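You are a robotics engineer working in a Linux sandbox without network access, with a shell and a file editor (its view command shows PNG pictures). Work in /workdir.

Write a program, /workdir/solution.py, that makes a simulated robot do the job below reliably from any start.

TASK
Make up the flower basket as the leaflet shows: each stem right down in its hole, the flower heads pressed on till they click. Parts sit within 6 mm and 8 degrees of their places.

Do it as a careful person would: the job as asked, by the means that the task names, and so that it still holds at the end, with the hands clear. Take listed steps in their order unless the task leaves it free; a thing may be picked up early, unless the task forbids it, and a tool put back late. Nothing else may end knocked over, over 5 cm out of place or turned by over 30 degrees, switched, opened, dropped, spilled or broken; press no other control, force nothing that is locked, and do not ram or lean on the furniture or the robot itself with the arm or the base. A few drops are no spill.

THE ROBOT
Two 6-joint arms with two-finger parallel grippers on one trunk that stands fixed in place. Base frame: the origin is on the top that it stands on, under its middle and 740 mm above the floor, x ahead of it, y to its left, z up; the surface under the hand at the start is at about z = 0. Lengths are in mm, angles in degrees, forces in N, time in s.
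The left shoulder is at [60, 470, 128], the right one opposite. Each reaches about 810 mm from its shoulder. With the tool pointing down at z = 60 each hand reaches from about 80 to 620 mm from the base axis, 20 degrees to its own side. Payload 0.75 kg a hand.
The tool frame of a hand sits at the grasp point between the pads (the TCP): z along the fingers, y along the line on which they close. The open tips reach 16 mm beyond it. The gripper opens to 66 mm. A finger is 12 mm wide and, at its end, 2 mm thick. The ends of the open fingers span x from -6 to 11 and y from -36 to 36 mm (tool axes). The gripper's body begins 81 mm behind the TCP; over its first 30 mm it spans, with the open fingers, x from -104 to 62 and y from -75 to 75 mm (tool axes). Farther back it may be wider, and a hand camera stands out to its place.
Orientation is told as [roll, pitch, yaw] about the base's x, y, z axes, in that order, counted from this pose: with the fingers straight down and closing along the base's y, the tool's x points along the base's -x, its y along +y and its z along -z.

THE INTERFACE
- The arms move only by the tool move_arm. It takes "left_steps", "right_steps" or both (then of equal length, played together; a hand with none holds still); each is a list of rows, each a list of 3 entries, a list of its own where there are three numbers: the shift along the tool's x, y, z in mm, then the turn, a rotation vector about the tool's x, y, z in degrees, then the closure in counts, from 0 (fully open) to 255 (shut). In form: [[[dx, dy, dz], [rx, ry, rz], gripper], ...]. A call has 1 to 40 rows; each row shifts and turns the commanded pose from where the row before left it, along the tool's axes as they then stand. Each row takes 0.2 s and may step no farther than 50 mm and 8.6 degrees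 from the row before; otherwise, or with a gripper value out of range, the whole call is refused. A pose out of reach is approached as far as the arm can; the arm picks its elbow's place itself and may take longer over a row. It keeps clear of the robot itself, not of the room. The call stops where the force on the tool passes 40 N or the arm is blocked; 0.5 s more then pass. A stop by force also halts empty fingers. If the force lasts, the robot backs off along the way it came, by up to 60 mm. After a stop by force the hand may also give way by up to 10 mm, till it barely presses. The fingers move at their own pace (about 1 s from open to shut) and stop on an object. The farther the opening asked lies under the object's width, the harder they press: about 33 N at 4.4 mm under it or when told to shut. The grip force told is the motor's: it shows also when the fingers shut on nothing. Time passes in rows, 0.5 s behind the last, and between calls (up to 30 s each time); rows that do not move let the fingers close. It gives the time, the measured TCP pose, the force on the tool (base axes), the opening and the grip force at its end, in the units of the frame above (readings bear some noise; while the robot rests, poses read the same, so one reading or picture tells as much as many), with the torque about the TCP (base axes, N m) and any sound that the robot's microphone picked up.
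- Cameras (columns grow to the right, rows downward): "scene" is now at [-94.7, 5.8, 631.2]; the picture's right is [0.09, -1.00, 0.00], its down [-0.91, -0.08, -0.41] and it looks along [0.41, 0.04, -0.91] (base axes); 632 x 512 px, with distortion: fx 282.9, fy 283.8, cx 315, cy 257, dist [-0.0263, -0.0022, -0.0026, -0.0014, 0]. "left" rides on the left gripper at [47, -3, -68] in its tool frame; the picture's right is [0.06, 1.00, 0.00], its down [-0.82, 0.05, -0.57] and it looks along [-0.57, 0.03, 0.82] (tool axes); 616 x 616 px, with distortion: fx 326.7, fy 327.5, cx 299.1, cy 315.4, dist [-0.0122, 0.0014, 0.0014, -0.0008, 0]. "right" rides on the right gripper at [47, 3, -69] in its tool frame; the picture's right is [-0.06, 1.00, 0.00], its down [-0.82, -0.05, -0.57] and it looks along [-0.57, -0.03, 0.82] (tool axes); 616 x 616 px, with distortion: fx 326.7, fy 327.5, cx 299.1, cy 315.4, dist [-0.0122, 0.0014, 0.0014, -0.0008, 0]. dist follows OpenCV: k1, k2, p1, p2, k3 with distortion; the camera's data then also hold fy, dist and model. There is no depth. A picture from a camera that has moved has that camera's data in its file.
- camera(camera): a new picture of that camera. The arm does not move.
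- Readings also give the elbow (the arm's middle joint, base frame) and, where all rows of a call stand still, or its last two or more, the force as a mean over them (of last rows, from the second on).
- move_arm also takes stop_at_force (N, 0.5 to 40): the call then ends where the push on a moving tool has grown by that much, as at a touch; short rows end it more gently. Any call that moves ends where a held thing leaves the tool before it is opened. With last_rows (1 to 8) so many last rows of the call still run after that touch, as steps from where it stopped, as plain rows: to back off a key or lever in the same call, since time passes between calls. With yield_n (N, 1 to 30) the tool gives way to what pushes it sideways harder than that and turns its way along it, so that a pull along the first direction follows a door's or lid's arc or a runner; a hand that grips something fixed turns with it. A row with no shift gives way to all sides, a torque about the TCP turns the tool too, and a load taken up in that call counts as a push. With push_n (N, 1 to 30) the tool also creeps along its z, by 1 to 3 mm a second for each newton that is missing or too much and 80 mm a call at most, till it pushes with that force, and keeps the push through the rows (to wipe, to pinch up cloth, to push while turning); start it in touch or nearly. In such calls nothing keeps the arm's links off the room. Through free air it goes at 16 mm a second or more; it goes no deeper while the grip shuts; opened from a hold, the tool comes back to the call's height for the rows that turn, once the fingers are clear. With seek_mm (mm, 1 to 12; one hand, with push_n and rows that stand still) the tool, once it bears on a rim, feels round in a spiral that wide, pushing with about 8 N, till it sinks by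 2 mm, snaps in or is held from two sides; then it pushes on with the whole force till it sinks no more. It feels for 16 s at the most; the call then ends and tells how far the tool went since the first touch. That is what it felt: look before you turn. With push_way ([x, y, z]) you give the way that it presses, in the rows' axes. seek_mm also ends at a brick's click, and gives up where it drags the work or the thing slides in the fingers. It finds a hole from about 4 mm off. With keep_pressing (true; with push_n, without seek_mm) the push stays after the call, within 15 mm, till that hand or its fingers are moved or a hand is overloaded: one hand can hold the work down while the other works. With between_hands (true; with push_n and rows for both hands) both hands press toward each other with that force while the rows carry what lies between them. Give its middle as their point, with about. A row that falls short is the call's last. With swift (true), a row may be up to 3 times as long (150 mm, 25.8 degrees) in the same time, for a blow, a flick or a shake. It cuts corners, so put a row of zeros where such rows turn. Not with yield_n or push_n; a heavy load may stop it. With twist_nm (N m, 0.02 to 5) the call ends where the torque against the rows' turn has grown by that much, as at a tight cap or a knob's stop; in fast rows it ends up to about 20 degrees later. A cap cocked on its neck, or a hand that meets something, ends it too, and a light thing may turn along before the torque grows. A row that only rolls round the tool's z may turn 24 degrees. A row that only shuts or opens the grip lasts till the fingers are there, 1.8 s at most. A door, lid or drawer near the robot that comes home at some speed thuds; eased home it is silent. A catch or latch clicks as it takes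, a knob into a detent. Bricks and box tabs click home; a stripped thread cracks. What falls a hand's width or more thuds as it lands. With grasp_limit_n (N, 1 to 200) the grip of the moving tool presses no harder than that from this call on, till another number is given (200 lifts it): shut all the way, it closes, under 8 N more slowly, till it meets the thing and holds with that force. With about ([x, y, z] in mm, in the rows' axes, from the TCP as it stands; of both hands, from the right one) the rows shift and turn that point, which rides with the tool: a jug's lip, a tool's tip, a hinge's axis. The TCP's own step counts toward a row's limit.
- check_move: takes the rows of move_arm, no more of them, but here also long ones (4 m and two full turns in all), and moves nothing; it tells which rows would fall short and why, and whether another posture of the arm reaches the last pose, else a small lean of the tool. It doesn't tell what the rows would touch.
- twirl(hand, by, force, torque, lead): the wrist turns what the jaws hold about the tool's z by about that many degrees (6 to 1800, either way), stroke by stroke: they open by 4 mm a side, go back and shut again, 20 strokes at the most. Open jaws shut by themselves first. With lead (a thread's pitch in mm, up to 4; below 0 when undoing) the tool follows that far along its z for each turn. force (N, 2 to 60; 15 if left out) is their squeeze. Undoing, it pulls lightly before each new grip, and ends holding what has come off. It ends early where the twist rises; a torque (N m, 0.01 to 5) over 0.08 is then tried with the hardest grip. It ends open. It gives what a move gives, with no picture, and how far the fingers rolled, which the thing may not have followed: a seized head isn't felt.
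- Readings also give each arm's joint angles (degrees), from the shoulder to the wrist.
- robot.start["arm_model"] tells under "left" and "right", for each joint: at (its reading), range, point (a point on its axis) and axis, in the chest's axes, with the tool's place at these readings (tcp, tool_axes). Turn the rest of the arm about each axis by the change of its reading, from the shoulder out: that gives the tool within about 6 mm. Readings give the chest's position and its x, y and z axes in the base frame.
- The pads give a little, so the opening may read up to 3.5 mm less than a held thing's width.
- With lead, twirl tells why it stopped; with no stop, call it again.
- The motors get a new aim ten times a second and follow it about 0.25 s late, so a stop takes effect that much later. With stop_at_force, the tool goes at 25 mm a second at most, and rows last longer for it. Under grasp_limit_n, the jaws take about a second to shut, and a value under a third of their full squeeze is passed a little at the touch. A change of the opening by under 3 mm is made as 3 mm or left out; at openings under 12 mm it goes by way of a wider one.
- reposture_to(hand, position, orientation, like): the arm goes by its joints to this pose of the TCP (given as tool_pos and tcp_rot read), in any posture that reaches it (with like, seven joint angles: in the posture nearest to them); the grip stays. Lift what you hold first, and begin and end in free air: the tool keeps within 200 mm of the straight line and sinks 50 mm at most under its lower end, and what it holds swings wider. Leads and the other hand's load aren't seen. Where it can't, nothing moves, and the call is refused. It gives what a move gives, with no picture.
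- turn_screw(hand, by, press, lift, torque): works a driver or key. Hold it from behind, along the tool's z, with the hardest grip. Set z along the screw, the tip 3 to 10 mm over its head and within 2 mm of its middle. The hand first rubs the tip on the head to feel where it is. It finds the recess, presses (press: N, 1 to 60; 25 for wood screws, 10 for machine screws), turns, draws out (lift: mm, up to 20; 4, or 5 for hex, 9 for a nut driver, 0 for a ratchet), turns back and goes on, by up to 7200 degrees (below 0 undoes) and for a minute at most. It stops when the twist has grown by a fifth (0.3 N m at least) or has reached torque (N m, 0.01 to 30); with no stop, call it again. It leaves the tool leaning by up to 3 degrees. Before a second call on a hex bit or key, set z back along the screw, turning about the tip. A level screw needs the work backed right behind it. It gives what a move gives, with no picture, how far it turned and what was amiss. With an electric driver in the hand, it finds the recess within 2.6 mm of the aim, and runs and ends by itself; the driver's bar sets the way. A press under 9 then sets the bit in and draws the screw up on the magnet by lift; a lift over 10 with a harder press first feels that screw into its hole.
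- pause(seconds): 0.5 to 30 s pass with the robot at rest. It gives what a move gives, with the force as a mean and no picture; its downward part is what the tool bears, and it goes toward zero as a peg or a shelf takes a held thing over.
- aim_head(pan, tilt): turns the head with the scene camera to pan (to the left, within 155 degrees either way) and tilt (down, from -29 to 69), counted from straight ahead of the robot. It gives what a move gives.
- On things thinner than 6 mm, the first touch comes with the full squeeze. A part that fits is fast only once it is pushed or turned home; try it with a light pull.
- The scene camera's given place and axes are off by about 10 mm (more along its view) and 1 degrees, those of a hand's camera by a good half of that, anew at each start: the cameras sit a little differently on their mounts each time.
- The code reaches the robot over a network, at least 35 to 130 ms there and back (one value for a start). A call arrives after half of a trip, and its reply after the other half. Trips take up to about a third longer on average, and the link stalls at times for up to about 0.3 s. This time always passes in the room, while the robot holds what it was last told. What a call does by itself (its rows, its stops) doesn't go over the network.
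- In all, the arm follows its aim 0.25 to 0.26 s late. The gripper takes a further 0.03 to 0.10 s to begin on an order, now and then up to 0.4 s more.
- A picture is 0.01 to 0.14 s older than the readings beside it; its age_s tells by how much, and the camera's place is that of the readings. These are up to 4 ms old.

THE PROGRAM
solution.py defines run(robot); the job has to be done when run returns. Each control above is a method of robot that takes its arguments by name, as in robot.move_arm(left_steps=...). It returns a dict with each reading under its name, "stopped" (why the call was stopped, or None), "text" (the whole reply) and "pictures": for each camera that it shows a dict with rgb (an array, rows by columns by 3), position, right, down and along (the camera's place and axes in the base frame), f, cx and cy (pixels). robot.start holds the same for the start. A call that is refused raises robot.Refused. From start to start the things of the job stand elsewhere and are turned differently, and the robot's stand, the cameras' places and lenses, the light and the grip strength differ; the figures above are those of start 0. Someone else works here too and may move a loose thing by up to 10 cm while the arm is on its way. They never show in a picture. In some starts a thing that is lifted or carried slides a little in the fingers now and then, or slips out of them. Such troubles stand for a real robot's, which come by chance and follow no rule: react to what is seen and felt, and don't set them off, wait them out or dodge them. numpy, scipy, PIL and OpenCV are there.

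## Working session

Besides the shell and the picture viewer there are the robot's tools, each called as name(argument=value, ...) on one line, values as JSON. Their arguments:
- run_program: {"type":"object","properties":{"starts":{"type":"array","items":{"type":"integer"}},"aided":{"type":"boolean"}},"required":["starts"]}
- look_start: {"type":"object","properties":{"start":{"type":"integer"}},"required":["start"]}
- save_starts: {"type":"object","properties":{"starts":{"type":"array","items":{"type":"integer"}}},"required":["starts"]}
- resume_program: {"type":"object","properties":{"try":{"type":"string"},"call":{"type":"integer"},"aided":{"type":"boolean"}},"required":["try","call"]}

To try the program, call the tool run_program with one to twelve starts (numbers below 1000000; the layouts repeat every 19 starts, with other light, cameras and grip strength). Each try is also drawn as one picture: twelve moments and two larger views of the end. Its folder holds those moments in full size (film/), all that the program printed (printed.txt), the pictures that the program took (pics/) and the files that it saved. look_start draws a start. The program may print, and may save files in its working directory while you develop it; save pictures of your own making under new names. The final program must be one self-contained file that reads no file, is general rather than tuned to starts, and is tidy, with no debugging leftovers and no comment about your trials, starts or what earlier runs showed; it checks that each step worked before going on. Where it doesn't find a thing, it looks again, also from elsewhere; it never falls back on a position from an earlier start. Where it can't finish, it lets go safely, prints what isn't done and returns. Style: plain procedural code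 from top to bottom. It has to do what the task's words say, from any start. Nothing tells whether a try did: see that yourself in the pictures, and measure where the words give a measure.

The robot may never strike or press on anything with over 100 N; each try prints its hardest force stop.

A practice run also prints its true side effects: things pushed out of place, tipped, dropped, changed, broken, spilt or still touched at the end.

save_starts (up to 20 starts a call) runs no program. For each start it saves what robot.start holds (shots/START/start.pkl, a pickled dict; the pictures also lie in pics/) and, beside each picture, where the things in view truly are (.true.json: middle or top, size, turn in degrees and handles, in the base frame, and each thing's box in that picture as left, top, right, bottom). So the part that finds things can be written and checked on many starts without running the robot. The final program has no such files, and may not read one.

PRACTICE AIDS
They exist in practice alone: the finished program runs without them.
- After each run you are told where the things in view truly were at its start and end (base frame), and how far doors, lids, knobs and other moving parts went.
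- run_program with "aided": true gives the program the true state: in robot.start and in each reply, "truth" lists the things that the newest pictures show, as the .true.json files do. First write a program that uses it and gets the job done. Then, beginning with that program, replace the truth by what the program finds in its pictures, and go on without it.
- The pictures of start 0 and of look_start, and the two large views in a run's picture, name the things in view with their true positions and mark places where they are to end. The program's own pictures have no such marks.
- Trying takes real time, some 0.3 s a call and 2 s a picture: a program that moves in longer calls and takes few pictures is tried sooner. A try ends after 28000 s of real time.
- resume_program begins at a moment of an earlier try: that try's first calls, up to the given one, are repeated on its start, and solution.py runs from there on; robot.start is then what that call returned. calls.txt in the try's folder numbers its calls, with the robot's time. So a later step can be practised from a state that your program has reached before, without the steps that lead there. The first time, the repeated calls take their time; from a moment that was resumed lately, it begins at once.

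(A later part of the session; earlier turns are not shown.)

```bash
cd /workdir && cat src/80_*
```

```text
# ---------------------------------------------------------------- taking and letting go

EMPTY_GRIP = 1.5
GENTLE_SQUEEZE = 15


def forget(part):
    """Strikes a part that is not where it was thought to be, so that it is looked for again."""
    WORLD["parts"] = [other for other in WORLD["parts"] if other is not part]
    WORLD["lost at"] = np.r_[middle(part)[:2], min(middle(part)[2], 60)]


def make_room(robot, hand, postures):
    """Sends the other arm away if it is near to where this one is to go."""
    other = OTHER[hand]
    if gap_to_balls(*arm_balls(hand, np.array(postures), FULL_OPENING), balls_now(other)).min() < 25:
        travel(robot, other, rest_joints(other), False)


def withdraw(robot, hand):
    """Draws the hand straight out of a tight place: upward if it holds something, else the way with most room."""
    aim = ARM[hand]["aim"]
    tool = tool_at(hand, aim)
    shares = np.array([1.0] if ARM[hand]["holds"] else [0.5, 0, 1, -0.25])[:, None]
    ways = unit(shares * UP - (1 - shares) * axis_of(tool))
    tools = shift(ways[:, None] * np.arange(8, 57, 8.0)[:, None]) @ tool
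    room = clearance(hand, joints_for(hand, tools, aim), ARM[hand]["width"], standing_things(),
                     other=balls_now(OTHER[hand]))
    best = np.argmax(np.minimum(room, 10).min(1) + np.clip(room, -5, 10).mean(1))
    move_straight(robot, hand, tools[best, max(np.sum(room[best] > -99) - 1, 0)], 8)


def come_to(robot, hand, point, target, tolerance, tries):
    """Nudges a point of the tool till it is at a target, or the hand bears on something."""
    for _ in range(tries):
        miss = target - place(tool_now(hand), point)
        if norm(miss[:2]) < tolerance and abs(miss[2]) < 2 or ARM[hand]["force"][2] > 12:
            break
        nudge(robot, hand, point, target)


def pick_up(robot, grip):
    hand, part, arm = grip["hand"], grip["part"], ARM[grip["hand"]]
    part["failed"] = part.get("failed", []) + [grip["hold"][:3]]
    joints = passage(hand, stations((part["pose"] @ grip["tool"])[None], (0, 55), [APPROACH]), 0, [])[0][0]
    make_room(robot, hand, joints)
    set_opening(robot, hand, grip["opening"])
    travel(robot, hand, joints[2])
    if settle_at_rest(part, [look(robot, hand)]) < 0.45:
        forget(part)
        raise Trouble("the " + part["kind"] + " is not where it was")
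    tool, pads = part["pose"] @ grip["tool"], place(inverse(grip["tool"]), grip["height"] * UP)
    tool = shift(sunk_by(tool, grip["width"] + 11, place(tool, pads)) * UP) @ tool
    for back, step, tolerance in ((22, 7, 2.0), (0, 4, 1.5)):
        move_straight(robot, hand, tool @ shift(-back * UP), step)
        come_to(robot, hand, pads, place(tool, pads - back * UP), tolerance, 2)
    seen = inverse(tool_now(hand)) @ part["pose"]
    if part["kind"] in STEM_OF:
        set_opening(robot, hand, 0, GENTLE_SQUEEZE)
    if not grip["narrowest"] < set_opening(robot, hand, 0) < grip["width"] + 4:
        set_opening(robot, hand, grip["opening"])
        withdraw(robot, hand)
        forget(part)
        raise Trouble("the " + part["kind"] + " was not gripped as planned")
    centred = along(place(seen, grip["height"] * UP) * [1, 0, 1], axis_of(seen) * [1, 0, 1])
    arm.update({"holds": part, "grip": grip, "in hand": centred @ shift(-grip["height"] * UP), "tries": 0})
    withdraw(robot, hand)
    if arm["width"] < EMPTY_GRIP:
        raise Trouble("the " + part["kind"] + " slipped out of the fingers")


def relax(robot, hand, load=0.0):
    """Takes the strain off an arm, leaving it where it is."""
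    joints = joints_now(hand)
    ARM[hand]["aim"], ARM[hand]["play"] = joints, np.zeros(6)
    follow(robot, hand, [joints] * 3, forces=np.outer([2 / 3, 1 / 3, 0], -load * UP))


def press(robot, hand, most, is_home):
    """Presses straight down on what the hand touches, ever harder, till it is home or the force is reached."""
    joints, load = joints_now(hand), 0.0
    ARM[hand]["aim"] = joints
    while load < most and not is_home() and ARM[hand]["force"][2] < 30:
        if follow(robot, hand, [joints] * 3, forces=np.outer(load + np.array([1, 2, 3]), -UP)):
            return
        load += 3
    relax(robot, hand, load)


def let_go(robot, hand, pose):
    """Leaves the held part at a pose."""
    arm = ARM[hand]
    set_opening(robot, hand, arm["grip"]["width"] + RELEASE_PLAY)
    arm["holds"]["pose"], arm["holds"] = pose, None
    withdraw(robot, hand)


def lay_down(robot, hand):
    """Lays the held part on the table, to be taken anew."""
    arm, part = ARM[hand], ARM[hand]["holds"]
    way = way_to_lay(hand, part["kind"], arm["in hand"], arm["grip"]["width"])
    if way["worth"] < HOPELESS:
        raise Trouble("there is no way to put the " + part["kind"] + " down")
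    make_room(robot, hand, [way["down"], way["above"]])
    travel(robot, hand, way["above"])
    move_straight(robot, hand, tool_at(hand, way["down"]), 5)
    relax(robot, hand)
    let_go(robot, hand, tool_now(hand) @ arm["in hand"])
    forget(part)
    WORLD["laid down"] += 1


# ---------------------------------------------------------------- setting a part in its place

CAMERA_SLACK = np.r_[4, 4, 4, 0.6, 0.6, 0.6]


def shows(view, points, things):
    """Whether a view has points in plain sight."""
    pixels = project(view, points)
    return (in_picture(view, pixels, 12) & ~hidden(view, points, things)
            & (sample(cv2.blur(tint(view, "black"), (15, 15)), pixels) < 0.6)).all()


def watch(robot, hand, kind, targets, things, postures, headings):
    """A view of targets by the hand that is not at work, from the side that adds most to the headings that they
    have been seen from. The postures are those that the working arm needs room for."""
    worker, target = OTHER[hand], targets.mean(0)
    points, radii = arm_balls(worker, np.array(postures), FULL_OPENING, load_of(worker))
    needed = points.reshape(-1, 3), np.tile(radii, len(postures))
    joints, eyes = viewpoints(hand, target, [56, 66, 76] if kind in STEM_OF else [40, 50, 60], [170, 215, 280], needed)
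    if not len(joints):
        raise Trouble("there is no room to watch from")
    sight = free_sight(eyes, targets, things, arm_balls(worker, ARM[worker]["aim"], ARM[worker]["width"]))
    backdrop = free_sight(2 * target - eyes, targets[1:] - 8 * UP, parts_of("leaf sprig")) * (kind in STEM_OF)
    apart = np.min([abs(np.sin(np.radians(bearing(target - eyes) - heading))) for heading in headings], axis=0)
    effort = 0.03 * norm(eyes - target) + 0.02 * norm(joints - ARM[hand]["aim"])
    worth = 2.5 * np.minimum(sight, 4) + 0.6 * backdrop.clip(0) + 12 * apart - effort + WORLD["rng"].random(len(eyes))
    if ARM[hand]["closure"]:
        set_opening(robot, hand, FULL_OPENING)
    travel_to_best(robot, hand, joints, worth)
    return look(robot, hand)


def tie_to_basket(views):
    """Fits the basket to the first view, and the cameras of the other views to the basket."""
    slack, pose = [np.zeros(6)] + [CAMERA_SLACK] * (len(views) - 1), WORLD["basket"]["pose"]
    carry_along("basket", shift(-origin(pose) * UP) @ pose)
    fit_furniture("basket", views, 6, np.r_[4, 4, 1.5, 0, 0, 2], slack)
    return slack


def measure(robot, hand, way, close):
    """Finds where the held part and its place are, as the holding hand has it: roughly, or closely from two sides."""
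    arm, part = ARM[hand], ARM[hand]["holds"]
    own, scene, part["pose"] = look(robot, hand), look(robot, "scene"), tool_now(hand) @ arm["in hand"]
    notice_basket_moved([scene, own], arm["tries"])
    kind, support = part["kind"], support_of(part["kind"], way["hole"])
    targets = np.array([origin(part["pose"]), place(seat_of(kind, way["hole"]), (engagement(kind) + 2) * UP)])
    things, views = standing_things(support if kind in STEM_OF else None), [own]
    headings = [bearing(targets[0] - origin(own["pose"]))]
    plain = shows(own, targets[1:], things + [part])
    for count in range(2 if close and not plain else 1):
        views.append(watch(robot, OTHER[hand], kind, targets, things, [arm["aim"], way["down"]], headings))
        headings = headings[:plain + count] + [bearing(targets[0] - origin(views[-1]["pose"]))]
    notice_basket_moved([scene] + views[:2], arm["tries"])
    slack = tie_to_basket(views)
    if kind in STEM_OF and settle_at_rest(support, views, 1.5) < 0.35:
        support["pose"] = seat_of(support["kind"], way["hole"])
        if close:
            WORLD["basket"]["in doubt"] = True
            raise Trouble("the " + support["kind"] + " is not where it was set")
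    expected = tool_now(hand) @ arm["in hand"]
    pads = tool_now(hand) @ shift(place(arm["in hand"], arm["grip"]["height"] * UP))
    spread = np.r_[2.5, 2, 2.5, [7 if close else 1.5] * 3] if kind in STEM_OF else np.r_[3, 1, 3, 2.5, 5, 2.5]
    for doubt in (1, 3, 8):
        part["pose"] = expected
        if settle(part, views, pads, doubt * spread) > 0.5:
            break
    else:
        raise Trouble("the " + kind + " is not seen in the fingers")
    priors = [(part, pads, doubt * spread), (support, shift(targets[1]), np.r_[2, 2, 1.5, 0, 0, 0.5])]
    fit(priors, views, 2.5, slack, expected)
    arm["in hand"] = inverse(tool_now(hand)) @ part["pose"]


def line_up(robot, hand, hole, gap):
    """Holds the part in line with its place, a gap short of it."""
    kind, tool = ARM[hand]["holds"]["kind"], tool_now(hand)
    pose, seat = tool @ ARM[hand]["in hand"], seat_of(kind, hole)
    axes = axis_of(pose), axis_of(seat)
    righting = twist(np.r_[STILL, angle_between(*axes) * unit(np.cross(*axes))])
    foot = place(seat, (engagement(kind) + gap) * UP)
    move_straight(robot, hand, shift(foot) @ righting @ shift(-origin(pose)) @ tool, 8)


def height_over(hand, hole):
    """How far the held part is from being right home."""
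    seat = seat_of(ARM[hand]["holds"]["kind"], hole)
    return origin(inverse(seat) @ tool_now(hand) @ ARM[hand]["in hand"])[2]


def lower(robot, hand, hole, height):
    way = (height - height_over(hand, hole)) * axis_of(seat_of(ARM[hand]["holds"]["kind"], hole))
    move_straight(robot, hand, shift(way) @ tool_at(hand, ARM[hand]["aim"]), 3.5)


def enter(robot, hand, hole):
    """Starts the held part into its hole or onto its peg. The arm is soft, so it stays behind if the part misses."""
    kind = ARM[hand]["holds"]["kind"]
    line_up(robot, hand, hole, 6)
    come_to(robot, hand, origin(ARM[hand]["in hand"]), place(seat_of(kind, hole), (engagement(kind) + 3) * UP), 0.6, 8)
    if height_over(hand, hole) > engagement(kind) + 12:
        WORLD["basket"]["in doubt"] = True
        raise Trouble("something is in the way of the " + kind)
    lower(robot, hand, hole, engagement(kind) - (9 if kind in STEM_OF else 12))
    return height_over(hand, hole) < engagement(kind) - (3.5 if kind in STEM_OF else 5.5)


def hover(robot, hand):
    """Brings the held part upright over its place, above all that is in the basket.
    Returns the way to set it, or None if it has to be taken another way."""
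    arm, part = ARM[hand], ARM[hand]["holds"]
    for _ in range(3):
        way = way_to_put(hand, part["kind"], arm["in hand"], arm["grip"]["width"])
        if way["hole"] is None or way["worth"] < HOPELESS:
            return None
        make_room(robot, hand, [way["down"], way["above"]])
        travel(robot, hand, way["above"])
        measure(robot, hand, way, False)
        if angle_between(axis_of(part["pose"]), UP) < 7:
            break
    return way


def shown_in_place(part, views):
    """Whether views show a part that has been set still in its place."""
    before = part["pose"]
    agreed = settle(part, views, before @ shift(engagement(part["kind"]) * UP), [1.5, 1.5, 3, 2, 2, 0])
    if agreed > 0.4 and at_seat(part, part["hole"]):
        return True
    part["pose"] = before
    return False


def stays_put(robot, part, views):
    """Whether a part that has been set is in its place. If the views leave doubt, it is looked at from elsewhere."""
    if shown_in_place(part, views):
        return True
    views = inspect(robot, place(part["pose"], MAIN_SPOT[part["kind"]][0] * UP), 3, (190, 230, 270), basket_top() + 10)
    tie_to_basket(views)
    part["pose"] = seat_of(part["kind"], part["hole"])
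    return shown_in_place(part, views)


def set_in_place(robot, hand, way):
    part, hole, snaps = ARM[hand]["holds"], way["hole"], WORLD["snaps"]
    kind = part["kind"]
    for _ in range(4):
        line_up(robot, hand, hole, 10 if kind in STEM_OF else 16)
        measure(robot, hand, way, True)
        if enter(robot, hand, hole) or WORLD["snaps"] > snaps:
            break
    else:
        WORLD["basket"]["in doubt"] = True
        raise Trouble("the " + kind + " does not go in")
    if kind in STEM_OF:
        press(robot, hand, 21, lambda: WORLD["snaps"] > snaps)
    else:
        lower(robot, hand, hole, -2)
        press(robot, hand, 21, lambda: height_over(hand, hole) < 3)
    part.update(hole=hole, clicked=WORLD["snaps"] > snaps, presses=0)
    let_go(robot, hand, seat_of(kind, hole))
    views = [look(robot, hand), look(robot, OTHER[hand])]
    tie_to_basket(views)
    WORLD["laid down"] = 0
    if not stays_put(robot, part, views):
        forget(part)
        raise Trouble("the " + kind + " did not stay in its place")


def press_home(robot, part):
    """Presses a head that has not clicked yet with the fingertips."""
    part["presses"] += 1
    tips, snaps, ways = np.array([6.0, 0, 16]), WORLD["snaps"], []
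    heading, lean = grid(np.arange(-180, 180, 10.0), [10, 20, 30, 40])
    for hand in SIDE:
        tools = shift(place(part["pose"], LENGTH[part["kind"]] * UP)) @ pointing(heading, lean) @ shift(-tips)
        joints, worth = passage(hand, stations(tools, (0, 12, 45)), 8, standing_things(part))
        best = np.argmax(worth - 0.1 * lean)
        ways.append((worth[best] - 0.1 * lean[best], hand, joints[best]))
    worth, hand, joints = max(ways, key=lambda way: way[0])
    if worth < HOPELESS:
        raise Trouble("there is no room to press the " + part["kind"])
    make_room(robot, hand, joints)
    travel(robot, hand, joints[2])
    set_opening(robot, hand, 8)
    if settle(part, [look(robot, hand)], part["pose"], [3, 3, 1, 1, 1, 0]) < 0.4:
        WORLD["basket"]["in doubt"] = True
        raise Trouble("the " + part["kind"] + " is not where it was set")
    top = place(part["pose"], LENGTH[part["kind"]] * UP)
    move_straight(robot, hand, tool_at(hand, joints[1]), 8)
    come_to(robot, hand, tips, top + 5 * UP, 1.0, 4)
    move_straight(robot, hand, shift(-10 * UP) @ tool_at(hand, ARM[hand]["aim"]), 3)
    press(robot, hand, 30, lambda: WORLD["snaps"] > snaps)
    part["clicked"] = WORLD["snaps"] > snaps
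    move_straight(robot, hand, tool_at(hand, joints[2]), 8)


# ---------------------------------------------------------------- the job

MOST_STEPS = 140
MOST_TROUBLES = 8


def check_basket(robot):
    """Looks at all that has been set and strikes what is not in its place. Returns whether all is well."""
    views = inspect(robot, middle(WORLD["basket"]) + 70 * UP, 3, (230, 270, 310), basket_top() + 10)
    tie_to_basket(views)
    count = len(set_parts())
    bearers = [support_of(part["kind"], part["hole"]) for part in set_parts()]
    for part in set_parts():
        if all(part is not bearer for bearer in bearers) and not stays_put(robot, part, views):
            forget(part)
    return len(set_parts()) == count


def take_stock(robot):
    """Frees the hands, and finds again what has been moved, dropped or laid down."""
    for hand, arm in ARM.items():
        part = arm["holds"]
        if part and set_opening(robot, hand, 0) < EMPTY_GRIP:
            part["pose"], arm["holds"] = tool_now(hand) @ arm["in hand"], None
            forget(part)
        if clearance(hand, arm["aim"], arm["width"], standing_things(), load_of(hand)) < 8:
            withdraw(robot, hand)
    overview(robot)
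    disturbed = WORLD["basket"]["in doubt"]
    for kind in ("basket", "tray", "rack"):
        if WORLD[kind]["in doubt"]:
            survey(robot, kind)
    if disturbed and set_parts():
        check_basket(robot)
    for kind in ORDER:
        if missing(kind) and open_holes(kind):
            seek(robot, kind, places=[WORLD["lost at"]] if "lost at" in WORLD else [])
            for part in loose_parts(kind):
                for hole in open_holes(kind):
                    if at_seat(part, hole):
                        clicks = sum(other["clicked"] for other in set_parts())
                        part.update(hole=hole, pose=seat_of(kind, hole), presses=0,
                                    clicked=kind in STEM_OF and WORLD["snaps"] > clicks)


def unpressed():
    return [part for part in set_parts() if part["kind"] in STEM_OF and not part["clicked"]]


def take_step(robot):
    """Does the next thing that the leaflet asks for. Returns whether the basket is finished."""
    for hand, arm in ARM.items():
        if arm["holds"]:
            arm["tries"] += 1
            way = arm["tries"] < 4 and hover(robot, hand)
            if way:
                set_in_place(robot, hand, way)
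            else:
                lay_down(robot, hand)
                take_stock(robot)
            return False
    for part in unpressed():
        if part["presses"] < 3:
            press_home(robot, part)
            return False
    for kind in ORDER:
        if open_holes(kind):
            if not loose_parts(kind):
                raise Trouble("a " + kind + " is not to be found")
            pick_up(robot, choose_grip(kind))
            return False
    if not check_basket(robot):
        raise Trouble("a part has left its place")
    return True


def finish(robot):
    """Lets go of what is still held, takes the hands away and tells what is not done."""
    try:
        for hand, arm in ARM.items():
            if arm["holds"]:
                withdraw(robot, hand)
                lay_down(robot, hand)
        rest_arms(robot)
    except Trouble as trouble:
        print("Not done: the hands could not be cleared away:", trouble)
    for kind in ORDER:
        left = len(SLOTS[kind][1]) - sum("hole" in part for part in parts_of(kind))
        if left:
            print(f"Not done: {left} x {kind} not in the basket")
    for part in unpressed():
        print(f"Not done: a {part['kind']} was not heard to click")


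def run(robot):
    wake(robot)
    prepared, unsure, troubles, most_set = False, False, 0, 0
    for _ in range(MOST_STEPS):
        try:
            if not prepared:
                prepare(robot)
            elif unsure:
                take_stock(robot)
            prepared, unsure = True, False
            if take_step(robot):
                break
        except (Trouble, ValueError, IndexError) as trouble:
            print("Trouble:", trouble)
            troubles, unsure = troubles + 1, True
        if len(set_parts()) > most_set:
            troubles, most_set = 0, len(set_parts())
        if troubles == MOST_TROUBLES:
            break
    finish(robot)
```

```bash
cd /workdir && ls runs | tail -14; cat dev/lib3.py | head -70; cat dev/e21.py; cat dev/e17.py
```

```text
028_start71
028_start75
029_start100
029_start106
029_start107
029_start77
029_start80
029_start82
029_start84
029_start86
029_start90
029_start93
029_start94
029_start97
exec(open('/workdir/dev/lib2.py').read())
import copy
def load3(run):
    global RUN
    RUN=sorted(glob.glob(f'/workdir/runs/{run}') or glob.glob(f'/workdir/runs/{run}*'))[-1]
    D=pickle.load(open(RUN+'/log.pkl','rb')); pics=[p for p in sorted(glob.glob(RUN+'/pics/*.png'),key=lambda p:int(os.path.basename(p).split('_')[0])) if not os.path.basename(p).startswith('000')]
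    for e,p in zip(D['log'],pics[-len(D['log']):]): e['path']=p
    return {e['n']:e for e in D['log']}
def state(e):
    A,W=copy.deepcopy(e['state']); ARM.clear(); ARM.update(A); WORLD.clear(); WORLD.update(W); WORLD['rng']=np.random.default_rng(0); WORLD.setdefault('laid down',0)
def vw(e):
    v=copy.deepcopy(e['view']); v['rgb']=np.array(Image.open(e['path']).convert('RGB'))
    if 'arms' not in v:
        keep=dict(ARM); ARM.update(e['state'][0]); v['arms']=[arm_balls(h,joints_now(h),ARM[h]['width']) for h in SIDE]; ARM.update(keep)
    return v
def save(ims,path,cols=4):
    h=max(i.shape[0] for i in ims); w=max(i.shape[1] for i in ims); rows=(len(ims)+cols-1)//cols
    out=np.zeros((rows*h,min(cols,len(ims))*w,3),np.uint8)
    for k,i in enumerate(ims): out[k//cols*h:k//cols*h+i.shape[0],k%cols*w:k%cols*w+i.shape[1]]=i
    Image.fromarray(out).save(path)


import traceback, copy
def _state():
    return copy.deepcopy((ARM, {k: v for k, v in WORLD.items() if k not in ('rng', 'scene')}))
_R = []; CAP = 1500
def _tag(): return f'[{_R[0].n} t{_R[0].t:.0f}]'
class Spy2:
    def __init__(s, robot): s.r = robot; s.start = robot.start; s.Refused = robot.Refused; s.n = 0; s.last = None; s.t = 0; s.truth = []
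    def __getattr__(s, name):
        f = getattr(s.r, name)
        def call(**kw):
            if s.t > CAP: raise SystemError('dev time cap')
            r = f(**kw); s.n += 1; s.last = r; s.t = r.get('time_s', s.t)
            if name == 'camera': s.truth = r.get('truth', [])
            elif 'aim' in ARM.get('right', {}): MOVES.append(dict(n=s.n, name=name, kw=kw, r={k: v for k, v in r.items() if k not in ('text', 'truth', 'pictures')}, aim={h: ARM[h]['aim'].copy() for h in ARM}, cmd={h: ARM[h]['command'].copy() for h in ARM}, by=[f.name for f in traceback.extract_stack()[-8:-1]]))
            for l in r['text'].split('\n'):
                if 'leant' in l or 'heard' in l or l.startswith('stopped'): note('!!', s.n, l[:200])
            return r
        return call
_look = look
def look(robot, camera):
    v = _look(robot, camera)
    LOG.append(dict(n=robot.n, view={k: copy.deepcopy(x) for k, x in v.items() if k != 'rgb'}, state=_state(), truth=robot.truth, stack=[f.name for f in traceback.extract_stack()[-9:-1]]))
    return v
def _true(part):
    c = [t for t in _R[0].truth if t['name'] == part['kind']]
    if not c: return ''
    t = min(c, key=lambda t: norm(np.array(t['centre']) - middle(part))); return f"true-est {np.array(t['centre'])-middle(part)} tilt {t['tilt']} z {t['foot_top_z']}"
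def _d(part): return f"{part['kind']} {middle(part)} tilt {angle_between(axis_of(part['pose']), UP):.1f}"
def _wrap(name, after=None, before=None):
    f = globals()[name]
    def g(*a, **k):
        t = time.process_time()
        if before: note(_tag(), '>', name, before(*a, **k))
        r = f(*a, **k)
        if after:
            s = after(r, *a, **k)
            if s is not None: note(_tag(), name, s, f'cpu {time.process_time()-t:.1f}' if time.process_time() - t > 1.5 else '')
        return r
    globals()[name] = g
_wrap('prepare', lambda r, robot: '; '.join(_d(p) for p in WORLD['parts'] if not buried(p) and 'head' not in p['kind']) + f" n={len(WORLD['parts'])} walls {WORLD['walls']} basket {basket_values(WORLD['basket']['pose'])}")
_wrap('choose_grip', lambda g, kind: f"== {_d(g['part'])} hold {[g['hold'][0]] + [float(x) for x in g['hold'][1:]]} worth {g['worth']:.1f} open {g['opening']} lean {angle_between(axis_of(g['part']['pose'] @ g['tool']), -UP):.0f}")
_wrap('settle', lambda r, part, views, *a: f"{r:.2f} {_d(part)} {_true(part)}" if 'survey' not in [f.name for f in traceback.extract_stack()] else None)
_wrap('pick_up', lambda r, robot, g: f"width {ARM[g['hand']]['width']}")
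_wrap('hover', lambda w, robot, h: w and f"hole {w['hole']} worth {w['worth']:.1f} q {w['down']}")
_wrap('measure', lambda v, robot, h, way, *a: f"foot in seat {origin(inverse(seat_of(ARM[h]['holds']['kind'], way['hole'])) @ ARM[h]['holds']['pose'])} tilt {angle_between(axis_of(ARM[h]['holds']['pose']), UP):.1f} in hand {origin(ARM[h]['in hand'])} basket {origin(WORLD['basket']['pose'])} width {ARM[h]['width']}")
_wrap('come_to', lambda r, robot, h, p, t, *a: f"miss {t - place(tool_now(h), p)}" if a[0] < 1.2 else None)
_wrap('lower', lambda r, robot, h, hole, height: f"to {height}: {origin(inverse(seat_of(ARM[h]['holds']['kind'], hole)) @ tool_now(h) @ ARM[h]['in hand'])} F {ARM[h]['force']}")
_wrap('relax', lambda r, robot, h, load=0: f"load {load} snaps {WORLD['snaps']}")
_wrap('search', lambda p, kind, views: p and f"{_d(p)} worth {p['worth']:.2f} {_true(p)}")
for _n in ('take_stock', 'lay_down', 'press_home', 'check_basket'): _wrap(_n, None, lambda *a: '')
_wrap('survey', None, lambda robot, k: k)
_wrap('seek', None, lambda robot, k, *a, **kw: k)
_print = print
def print(*a, **k):
    if 'file' not in k: note(_tag(), '####', *a)
    if any(isinstance(x, (ValueError, IndexError)) for x in a): note(traceback.format_exc())
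    _print(*a, **k)
_run = run
def run(robot):
    robot = Spy2(robot); _R.append(robot); t0 = time.process_time(); w0 = time.time()
    try: _run(robot)
    except Exception: print(traceback.format_exc()[-300:])
    finally:
        pickle.dump(dict(log=LOG, moves=MOVES, end=_state()), open('log.pkl', 'wb'))
        print(f"set {len(set_parts())} snaps {WORLD['snaps']} cpu {time.process_time()-t0:.0f} wall {time.time()-w0:.0f}")
CAP = 2300
_DROP = {}
_swing0 = swing
def swing(robot, hand, joints):
    arm = ARM[hand]; part = arm['holds']
    if 'rng' not in _DROP:
        _DROP['rng'] = np.random.default_rng(int(abs(sum(robot.start['left_tool_pos'])) * 10 + robot.start['pictures']['scene']['f'] * 100))
        _DROP['todo'] = [(k, int(_DROP['rng'].integers(len(SLOTS[k][1])))) for k in _DROP['rng'].choice(ORDER, 2, replace=False)]
        note('drops planned', _DROP['todo'])
    if part and (part['kind'], sum('hole' in p for p in parts_of(part['kind']))) in _DROP['todo']:
        _DROP['todo'].remove((part['kind'], sum('hole' in p for p in parts_of(part['kind']))))
        share = _DROP['rng'].choice([0.0, 0.2, 0.4, 0.6, 0.8, 1.0])
        if share: _swing0(robot, hand, arm['aim'] + share * (joints - arm['aim']))
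        note(_tag(), 'DROP', part['kind'], 'share', share, origin(tool_now(hand)))
        set_opening(robot, hand, arm['width'] + 22); set_opening(robot, hand, 0)
        return 'the held thing left the tool'
    return _swing0(robot, hand, joints)
_press0 = press; _travel0 = travel
def press(robot, hand, most, is_home):
    part = ARM[hand]['holds']
    if part and part['kind'] in STEM_OF and _DROP['rng'].random() < 0.35:
        note(_tag(), 'DROP-like: no press'); most = 0
    return _press0(robot, hand, most, is_home)
_step0 = take_step
def take_step(robot):
    if 'steps' not in _DROP: _DROP['steps'] = list(_DROP['rng'].choice(32, 2, replace=False)); _DROP['step'] = -1
    _DROP['step'] += 1
    if _DROP['step'] in _DROP['steps']:
        holding = any(a['holds'] for a in ARM.values())
        kind = 'basket' if holding else ('tray' if 9 <= len(set_parts()) < 15 else 'rack')
        d = _DROP['rng'].uniform(25, 80) * np.array([_DROP['rng'].choice([-1, 1]), _DROP['rng'].uniform(-.3, .3), 0])
        note(_tag(), 'DROP-like: moved', kind, -d)
        carry_along(kind, shift(d) @ WORLD[kind]['pose']); WORLD[kind]['seen'] = shift(d) @ WORLD[kind]['seen']
    return _step0(robot)


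import traceback, copy
def _state():
    return copy.deepcopy((ARM, {k: v for k, v in WORLD.items() if k not in ('rng', 'scene')}))
_R = []; CAP = 1500
def _tag(): return f'[{_R[0].n} t{_R[0].t:.0f}]'
class Spy2:
    def __init__(s, robot): s.r = robot; s.start = robot.start; s.Refused = robot.Refused; s.n = 0; s.last = None; s.t = 0; s.truth = []
    def __getattr__(s, name):
        f = getattr(s.r, name)
        def call(**kw):
            if s.t > CAP: raise SystemError('dev time cap')
            r = f(**kw); s.n += 1; s.last = r; s.t = r.get('time_s', s.t)
            if name == 'camera': s.truth = r.get('truth', [])
            elif 'aim' in ARM.get('right', {}): MOVES.append(dict(n=s.n, name=name, kw=kw, r={k: v for k, v in r.items() if k not in ('text', 'truth', 'pictures')}, aim={h: ARM[h]['aim'].copy() for h in ARM}, cmd={h: ARM[h]['command'].copy() for h in ARM}, by=[f.name for f in traceback.extract_stack()[-8:-1]]))
            for l in r['text'].split('\n'):
                if 'leant' in l or 'heard' in l or l.startswith('stopped'): note('!!', s.n, l[:200])
            return r
        return call
_look = look
def look(robot, camera):
    v = _look(robot, camera)
    LOG.append(dict(n=robot.n, view={k: copy.deepcopy(x) for k, x in v.items() if k != 'rgb'}, state=_state(), truth=robot.truth, stack=[f.name for f in traceback.extract_stack()[-9:-1]]))
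    return v
def _true(part):
    c = [t for t in _R[0].truth if t['name'] == part['kind']]
    if not c: return ''
    t = min(c, key=lambda t: norm(np.array(t['centre']) - middle(part))); return f"true-est {np.array(t['centre'])-middle(part)} tilt {t['tilt']} z {t['foot_top_z']}"
def _d(part): return f"{part['kind']} {middle(part)} tilt {angle_between(axis_of(part['pose']), UP):.1f}"
def _wrap(name, after=None, before=None):
    f = globals()[name]
    def g(*a, **k):
        t = time.process_time()
        if before: note(_tag(), '>', name, before(*a, **k))
        r = f(*a, **k)
        if after:
            s = after(r, *a, **k)
            if s is not None: note(_tag(), name, s, f'cpu {time.process_time()-t:.1f}' if time.process_time() - t > 1.5 else '')
        return r
    globals()[name] = g
_wrap('prepare', lambda r, robot: '; '.join(_d(p) for p in WORLD['parts'] if not buried(p) and 'head' not in p['kind']) + f" n={len(WORLD['parts'])} walls {WORLD['walls']} basket {basket_values(WORLD['basket']['pose'])}")
_wrap('choose_grip', lambda g, kind: f"== {_d(g['part'])} hold {[g['hold'][0]] + [float(x) for x in g['hold'][1:]]} worth {g['worth']:.1f} open {g['opening']} lean {angle_between(axis_of(g['part']['pose'] @ g['tool']), -UP):.0f}")
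_wrap('settle', lambda r, part, views, *a: f"{r:.2f} {_d(part)} {_true(part)}" if 'survey' not in [f.name for f in traceback.extract_stack()] else None)
_wrap('pick_up', lambda r, robot, g: f"width {ARM[g['hand']]['width']}")
_wrap('hover', lambda w, robot, h: w and f"hole {w['hole']} worth {w['worth']:.1f} q {w['down']}")
_wrap('measure', lambda v, robot, h, way, *a: f"foot in seat {origin(inverse(seat_of(ARM[h]['holds']['kind'], way['hole'])) @ ARM[h]['holds']['pose'])} tilt {angle_between(axis_of(ARM[h]['holds']['pose']), UP):.1f} in hand {origin(ARM[h]['in hand'])} basket {origin(WORLD['basket']['pose'])} width {ARM[h]['width']}")
_wrap('come_to', lambda r, robot, h, p, t, *a: f"miss {t - place(tool_now(h), p)}" if a[0] < 1.2 else None)
_wrap('lower', lambda r, robot, h, hole, height: f"to {height}: {origin(inverse(seat_of(ARM[h]['holds']['kind'], hole)) @ tool_now(h) @ ARM[h]['in hand'])} F {ARM[h]['force']}")
_wrap('relax', lambda r, robot, h, load=0: f"load {load} snaps {WORLD['snaps']}")
_wrap('search', lambda p, kind, views: p and f"{_d(p)} worth {p['worth']:.2f} {_true(p)}")
for _n in ('take_stock', 'lay_down', 'press_home', 'check_basket'): _wrap(_n, None, lambda *a: '')
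_wrap('survey', None, lambda robot, k: k)
_wrap('seek', None, lambda robot, k, *a, **kw: k)
_print = print
def print(*a, **k):
    if 'file' not in k: note(_tag(), '####', *a)
    if any(isinstance(x, (ValueError, IndexError)) for x in a): note(traceback.format_exc())
    _print(*a, **k)
_run = run
def run(robot):
    robot = Spy2(robot); _R.append(robot); t0 = time.process_time(); w0 = time.time()
    try: _run(robot)
    except Exception: print(traceback.format_exc()[-300:])
    finally:
        pickle.dump(dict(log=LOG, moves=MOVES, end=_state()), open('log.pkl', 'wb'))
        print(f"set {len(set_parts())} snaps {WORLD['snaps']} cpu {time.process_time()-t0:.0f} wall {time.time()-w0:.0f}")
```

```bash
cd /workdir && ls runs/029_start93 | head; tail -70 runs/029_start93/notes.txt | cut -c1-200
```

```text
calls.txt
film
film.png
log.pkl
notes.txt
pics
printed.txt
solution.py
[643 t868] hover hole 1 worth 7.1 q [ 58.21   6.52 117.02 -88.23 -24.59  72.32] 
[648 t872] settle 0.84 long stem [250.53  -3.15  76.14] tilt 1.6 true-est [-3.53  0.15  0.86] tilt 2 z [22.0, 131.0] 
[648 t872] settle 0.95 pompom head [248.84  -2.1  159.53] tilt 5.2 true-est [-2.84  1.1   0.47] tilt 3 z [139.0, 180.0] 
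[648 t872] measure foot in seat [-1.01 -1.35 16.25] tilt 4.9 in hand [23.47 -0.33 19.7 ] basket [277.39  19.74   0.08] width 29.7 
[650 t875] come_to miss [-0.3  -0.07 -0.35] 
[651 t876] lower to -2.0: [0.56 0.79 1.46] F [ 0.1 -1.   6.8] 
!! 653 heard: snap
[654 t881] relax load 6.0 snaps 5 
[658 t884] settle 0.96 pompom head [248.42  -1.27 143.04] tilt 1.3 true-est [-3.42  0.27  0.96] tilt 2 z [123.0, 164.0] 
[658 t884] choose_grip == pompom head [240.47 200.76  16.45] tilt 0.0 hold ['left', 24.0, 30.0, 9.0] worth 2.4 open 43 lean 30 
[662 t889] settle 0.91 pompom head [241.33 201.15  15.5 ] tilt 0.1 true-est [-5.33  2.85  3.5 ] tilt 80 z [-3.0, 42.0] 
[667 t902] pick_up width 22.8 
[674 t910] settle 0.62 long stem [269.98  51.45  78.02] tilt 2.2 true-est [-3.98  1.55 -1.02] tilt 2 z [22.0, 131.0] 
[674 t910] settle 0.52 pompom head [273.98  47.35 193.93] tilt 1.5 true-est [ 37.02 -38.35 -49.93] tilt 2 z [123.0, 164.0] 
[674 t910] measure foot in seat [-2.47  1.81 49.52] tilt 1.6 in hand [14.57  2.99 37.06] basket [277.48  20.02   0.02] width 22.8 
[674 t910] hover hole 3 worth 8.9 q [ 62.78   4.25 102.34   2.35  44.54  -6.01] 
[682 t918] settle 0.49 long stem [270.15  52.42  77.4 ] tilt 2.5 true-est [-4.15  0.58 -0.4 ] tilt 2 z [22.0, 131.0] 
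[682 t918] settle 0.53 pompom head [271.05  48.11 161.13] tilt 6.4 true-est [-26.05 -49.11 -17.13] tilt 2 z [123.0, 164.0] 
[682 t918] measure foot in seat [-0.27  0.15 17.83] tilt 4.8 in hand [12.71  3.6  35.77] basket [277.5   20.12  -0.01] width 22.8 
[686 t923] come_to miss [-0.07 -0.56  0.88] 
[687 t925] lower to -2.0: [-0.56 -0.11 -0.18] F [ 0.6 -1.4  5.3] 
[695 t936] relax load 21.0 snaps 5 
[699 t940] settle 0.09 pompom head [270.62  50.47 144.77] tilt 2.5 true-est [ 40.38 -41.47  -0.77] tilt 2 z [123.0, 164.0] 
[707 t952] settle 0.08 pompom head [270.3   51.27 144.4 ] tilt 2.4 true-est [ 40.7  -42.27  -0.4 ] tilt 2 z [123.0, 164.0] 
[707 t952] #### Trouble: the pompom head did not stay in its place
[707 t952] > take_stock 
[709 t955] > seek pompom head
[715 t961] settle 0.13 pompom head [268.84  56.18 144.54] tilt 2.8 true-est [ 42.16 -47.18  -0.54] tilt 2 z [123.0, 164.0] 
[715 t961] search pompom head [254.7  12.8  73.8] tilt 125.6 worth 1.52 true-est [ -7.7 -19.8  70.2] tilt 2 z [124.0, 164.0] 
[721 t968] search pompom head [254.48  12.38  73.55] tilt 126.0 worth 1.41 true-est [ -7.48 -19.38  70.45] tilt 2 z [124.0, 164.0] cpu 2.2
[721 t968] #### Trouble: there is no room to take a pompom head
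[721 t968] > take_stock 
[723 t973] > seek pompom head
[729 t979] settle 0.11 pompom head [264.62  49.32 144.71] tilt 2.5 true-est [-17.62 -56.32  -0.71] tilt 2 z [124.0, 164.0] 
[729 t979] search pompom head [254.29  11.49  71.85] tilt 103.6 worth 1.42 true-est [ -7.29 -18.49  72.15] tilt 2 z [124.0, 164.0] 
[735 t988] search pompom head [254.45  12.09  73.57] tilt 125.1 worth 1.49 true-est [ -7.45 -19.09  70.43] tilt 2 z [124.0, 164.0] cpu 2.2
[735 t988] #### Trouble: there is no room to take a pompom head
[735 t988] > take_stock 
[737 t992] > seek pompom head
[743 t998] settle 0.14 pompom head [267.47  49.45 144.56] tilt 2.5 true-est [ 43.53 -40.45  -0.56] tilt 2 z [123.0, 164.0] 
[743 t998] search pompom head [254.46  11.55  71.83] tilt 101.5 worth 1.47 true-est [ -7.46 -18.55  72.17] tilt 2 z [124.0, 164.0] 
[749 t1006] search pompom head [254.53  12.19  73.47] tilt 125.1 worth 1.49 true-est [ -7.53 -19.19  70.53] tilt 2 z [124.0, 164.0] cpu 2.2
[749 t1006] #### Trouble: there is no room to take a pompom head
[749 t1006] > take_stock 
[751 t1011] > seek pompom head
[757 t1017] settle 0.14 pompom head [267.22  50.41 144.49] tilt 2.5 true-est [ 43.78 -41.41  -0.49] tilt 2 z [123.0, 164.0] 
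[757 t1017] search pompom head [254.4   11.55  72.06] tilt 101.4 worth 1.43 true-est [ -7.4  -18.55  71.94] tilt 2 z [124.0, 164.0] 
[763 t1025] search pompom head [254.46  12.23  73.57] tilt 125.7 worth 1.47 true-est [ -7.46 -19.23  70.43] tilt 2 z [124.0, 164.0] cpu 2.2
[763 t1025] #### Trouble: there is no room to take a pompom head
[763 t1025] > take_stock 
[765 t1030] > seek pompom head
[771 t1036] settle 0.11 pompom head [265.38  48.44 144.77] tilt 2.4 true-est [-18.38 -55.44  -0.77] tilt 2 z [124.0, 164.0] 
[771 t1036] search pompom head [254.5   12.18  73.25] tilt 120.1 worth 1.43 true-est [ -7.5  -19.18  70.75] tilt 2 z [124.0, 164.0] 
[777 t1044] search pompom head [254.45  12.4   73.74] tilt 126.1 worth 1.44 true-est [ -7.45 -19.4   70.26] tilt 2 z [124.0, 164.0] cpu 2.2
[777 t1044] #### Trouble: there is no room to take a pompom head
[777 t1044] > take_stock 
[779 t1048] > seek pompom head
[785 t1055] settle 0.12 pompom head [263.98  48.23 144.71] tilt 2.6 true-est [-16.98 -55.23  -0.71] tilt 2 z [124.0, 164.0] 
[785 t1055] search pompom head [250.94  13.38  67.23] tilt 38.3 worth 1.40 true-est [ -3.94 -20.38  76.77] tilt 2 z [124.0, 164.0] 
[791 t1064] search pompom head [254.37  12.39  73.67] tilt 126.5 worth 1.54 true-est [ -7.37 -19.39  70.33] tilt 2 z [124.0, 164.0] cpu 2.3
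[791 t1064] #### Trouble: there is no room to take a pompom head
[791 t1064] > take_stock 
[793 t1068] > seek pompom head
[799 t1074] settle 0.11 pompom head [264.23  48.45 144.77] tilt 2.4 true-est [-17.23 -55.45  -0.77] tilt 2 z [124.0, 164.0] 
[799 t1074] search pompom head [252.57  14.97  66.13] tilt 0.0 worth 1.46 true-est [ -5.57 -21.97  77.87] tilt 2 z [124.0, 164.0] 
[805 t1082] search pompom head [254.29  12.24  73.98] tilt 126.5 worth 1.47 true-est [ -7.29 -19.24  70.02] tilt 2 z [124.0, 164.0] cpu 2.6
[805 t1082] #### Trouble: there is no room to take a pompom head
[806 t1087] #### Not done: 1 x pompom head not in the basket
[806 t1087] #### Not done: 1 x lily not in the basket
[806 t1087] #### set 14 snaps 5 cpu 104 wall 2321
```

```bash
cd /workdir && grep -n "" runs/029_start93/notes.txt | awk -F'[][ ]' '{print}' | sed -n '/\[50[0-9] /,/\[643 /p' | cut -c1-200 | head -70
```

```text
194:[503 t670] settle 0.93 pompom head [347.79 194.29  23.44] tilt 0.4 true-est [-12.79  70.71   0.56] tilt 0 z [4.0, 44.0] 
195:[508 t680] pick_up width 22.8 
196:[509 t681] DROP pompom head share 0.4 [351.23 153.17 131.7 ]
197:[511 t684] #### Trouble: the arm stopped on its way: the held thing left the tool
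198:[511 t684] > take_stock 
199:[515 t689] > seek pompom head
200:[522 t700] search pompom head [239.53 202.48  18.02] tilt 39.4 worth 1.56 true-est [95.47 62.52  5.98] tilt 0 z [4.0, 44.0] 
201:[528 t707] search pompom head [240.47 200.76  16.45] tilt 0.0 worth 1.85 true-est [94.53 64.24  7.55] tilt 0 z [4.0, 44.0] 
202:[528 t707] choose_grip == pompom head [330.58 333.94  24.2 ] tilt 0.1 hold ['left', 24.0, 20.0, 9.0] worth 8.4 open 54 lean 20 
203:[531 t712] settle 0.93 pompom head [331.77 333.83  23.08] tilt 0.7 true-est [-4.77  0.17  0.92] tilt 0 z [4.0, 44.0] 
204:[536 t721] pick_up width 22.8 
205:[541 t726] settle 0.58 long stem [312.05   9.67  76.44] tilt 2.1 true-est [-4.05  0.33  0.56] tilt 2 z [22.0, 131.0] 
206:[541 t726] settle 0.83 pompom head [312.7    9.79 188.48] tilt 2.2 true-est [-5.7  -0.79  0.52] tilt 2 z [169.0, 210.0] 
207:[541 t726] measure foot in seat [ 2.37 -3.15 44.72] tilt 2.1 in hand [ 9.48  1.29 30.41] basket [276.92  19.82   0.06] width 22.8 
208:[541 t726] hover hole 2 worth 9.0 q [61.46 21.02 76.94 -0.54 63.22  4.66] 
209:[549 t733] settle 0.65 long stem [312.15   9.19  76.03] tilt 1.9 true-est [-4.15  0.81  0.97] tilt 2 z [22.0, 131.0] 
210:[549 t733] settle 0.94 pompom head [313.98   7.23 161.11] tilt 1.7 true-est [-3.98  1.77 -1.11] tilt 2 z [139.0, 180.0] 
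211:[549 t733] measure foot in seat [ 1.76  0.46 17.5 ] tilt 1.7 in hand [ 7.79 -0.89 28.01] basket [277.04  19.22  -0.04] width 30.1 
212:[550 t735] come_to miss [-0.21 -0.56 -0.3 ] 
213:[551 t737] lower to -2.0: [-0.26  1.16  2.21] F [ 3.9 -6.1  8.7] 
214:!! 553 heard: snap
215:[554 t741] relax load 6.0 snaps 4 
216:[558 t745] settle 0.94 pompom head [314.53   8.55 143.67] tilt 2.5 true-est [-3.53  0.45  0.33] tilt 2 z [123.0, 164.0] 
217:[558 t745] choose_grip == pompom head [338.5  264.69  24.17] tilt 0.1 hold ['left', 24.0, 20.0, 9.0] worth 8.3 open 54 lean 20 
218:[561 t749] settle 0.00 pompom head [338.5  264.69  24.17] tilt 0.1 true-est [-68.5   44.31  -6.17] tilt 69 z [-7.0, 44.0] 
219:[561 t749] #### Trouble: the pompom head is not where it was
220:[561 t749] > take_stock 
221:[564 t753] > seek pompom head
222:[571 t763] search pompom head [274.75 308.06  19.62] tilt 69.9 worth 1.89 true-est [-4.75  0.94 -1.62] tilt 69 z [-7.0, 44.0] 
223:[577 t771] search pompom head [271.43 311.31  16.85] tilt 0.0 worth 1.87 true-est [-1.43 -2.31  1.15] tilt 69 z [-7.0, 44.0] 
224:[577 t771] choose_grip == pompom head [271.43 311.31  16.85] tilt 0.0 hold ['left', 24.0, 20.0, 9.0] worth 8.3 open 54 lean 20 
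225:[580 t775] settle 0.91 pompom head [271.94 311.45  15.63] tilt 0.1 true-est [-1.94 -2.45  2.37] tilt 69 z [-7.0, 44.0] 
226:[585 t785] pick_up width 23.4 
227:[590 t790] settle 0.30 long stem [251.24  -3.57  76.99] tilt 1.4 true-est [-4.24  0.57  0.01] tilt 2 z [22.0, 131.0] 
228:[590 t790] settle 0.38 pompom head [250.62  -4.88 197.82] tilt 1.5 true-est [-5.62 -3.12  4.18] tilt 70 z [177.0, 227.0] 
229:[590 t790] settle 0.40 pompom head [250.51  -8.66 195.75] tilt 3.4 true-est [-5.51  0.66  6.25] tilt 70 z [177.0, 227.0] 
230:[590 t790] settle 0.42 pompom head [250.41  -4.66 197.94] tilt 6.0 true-est [-5.41 -3.34  4.06] tilt 70 z [177.0, 227.0] 
231:[590 t790] #### Trouble: the pompom head is not seen in the fingers
232:[590 t790] > take_stock 
233:[599 t801] settle 0.36 long stem [252.01  -3.82  76.58] tilt 0.0 true-est [-5.01  0.82  0.42] tilt 2 z [22.0, 131.0] 
234:[599 t801] settle 0.41 pompom head [252.76  -5.35 199.78] tilt 0.1 true-est [-4.76 -4.65  2.22] tilt 69 z [177.0, 228.0] 
235:[599 t801] settle 0.41 pompom head [252.67  -4.94 200.1 ] tilt 1.1 true-est [-4.67 -5.06  1.9 ] tilt 69 z [177.0, 228.0] 
236:[599 t801] settle 0.44 pompom head [252.78  -5.67 199.93] tilt 5.5 true-est [-4.78 -4.33  2.07] tilt 69 z [177.0, 228.0] 
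237:[599 t801] #### Trouble: the pompom head is not seen in the fingers
238:[599 t801] > take_stock 
239:[609 t813] settle 0.36 long stem [251.99  -2.14  76.44] tilt 0.9 true-est [-4.99 -0.86  0.56] tilt 2 z [22.0, 131.0] 
240:[609 t813] settle 0.40 pompom head [252.29  -3.87 200.29] tilt 0.2 true-est [-5.29 -6.13  1.71] tilt 69 z [177.0, 228.0] 
241:[609 t813] settle 0.39 pompom head [252.3   -3.33 200.63] tilt 1.0 true-est [-5.3  -6.67  1.37] tilt 69 z [177.0, 228.0] 
242:[609 t813] settle 0.40 pompom head [252.56 -11.31 195.89] tilt 13.6 true-est [-5.56  1.31  6.11] tilt 69 z [177.0, 228.0] 
243:[609 t813] #### Trouble: the pompom head is not seen in the fingers
244:[609 t813] > take_stock 
245:[614 t820] > lay_down 
246:[617 t827] relax load 0 snaps 4 
247:[619 t831] > take_stock 
248:[621 t833] > seek pompom head
249:[628 t841] search pompom head [137.42 100.56  15.64] tilt 86.3 worth 1.93 true-est [-3.42  0.44 -0.64] tilt 90 z [-4.0, 35.0] 
250:[628 t841] choose_grip == pompom head [137.42 100.56  15.64] tilt 86.3 hold ['left', 24.0, 60.0, 9.0] worth 5.2 open 54 lean 26 
251:[631 t847] settle 0.94 pompom head [138.54 101.86  14.54] tilt 85.5 true-est [-4.54 -0.86  0.46] tilt 90 z [-4.0, 35.0] 
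252:[636 t856] pick_up width 22.0 
253:[643 t868] settle 0.71 long stem [251.24  -2.43  76.42] tilt 1.0 true-est [-4.24 -0.57  0.58] tilt 2 z [22.0, 131.0] 
```

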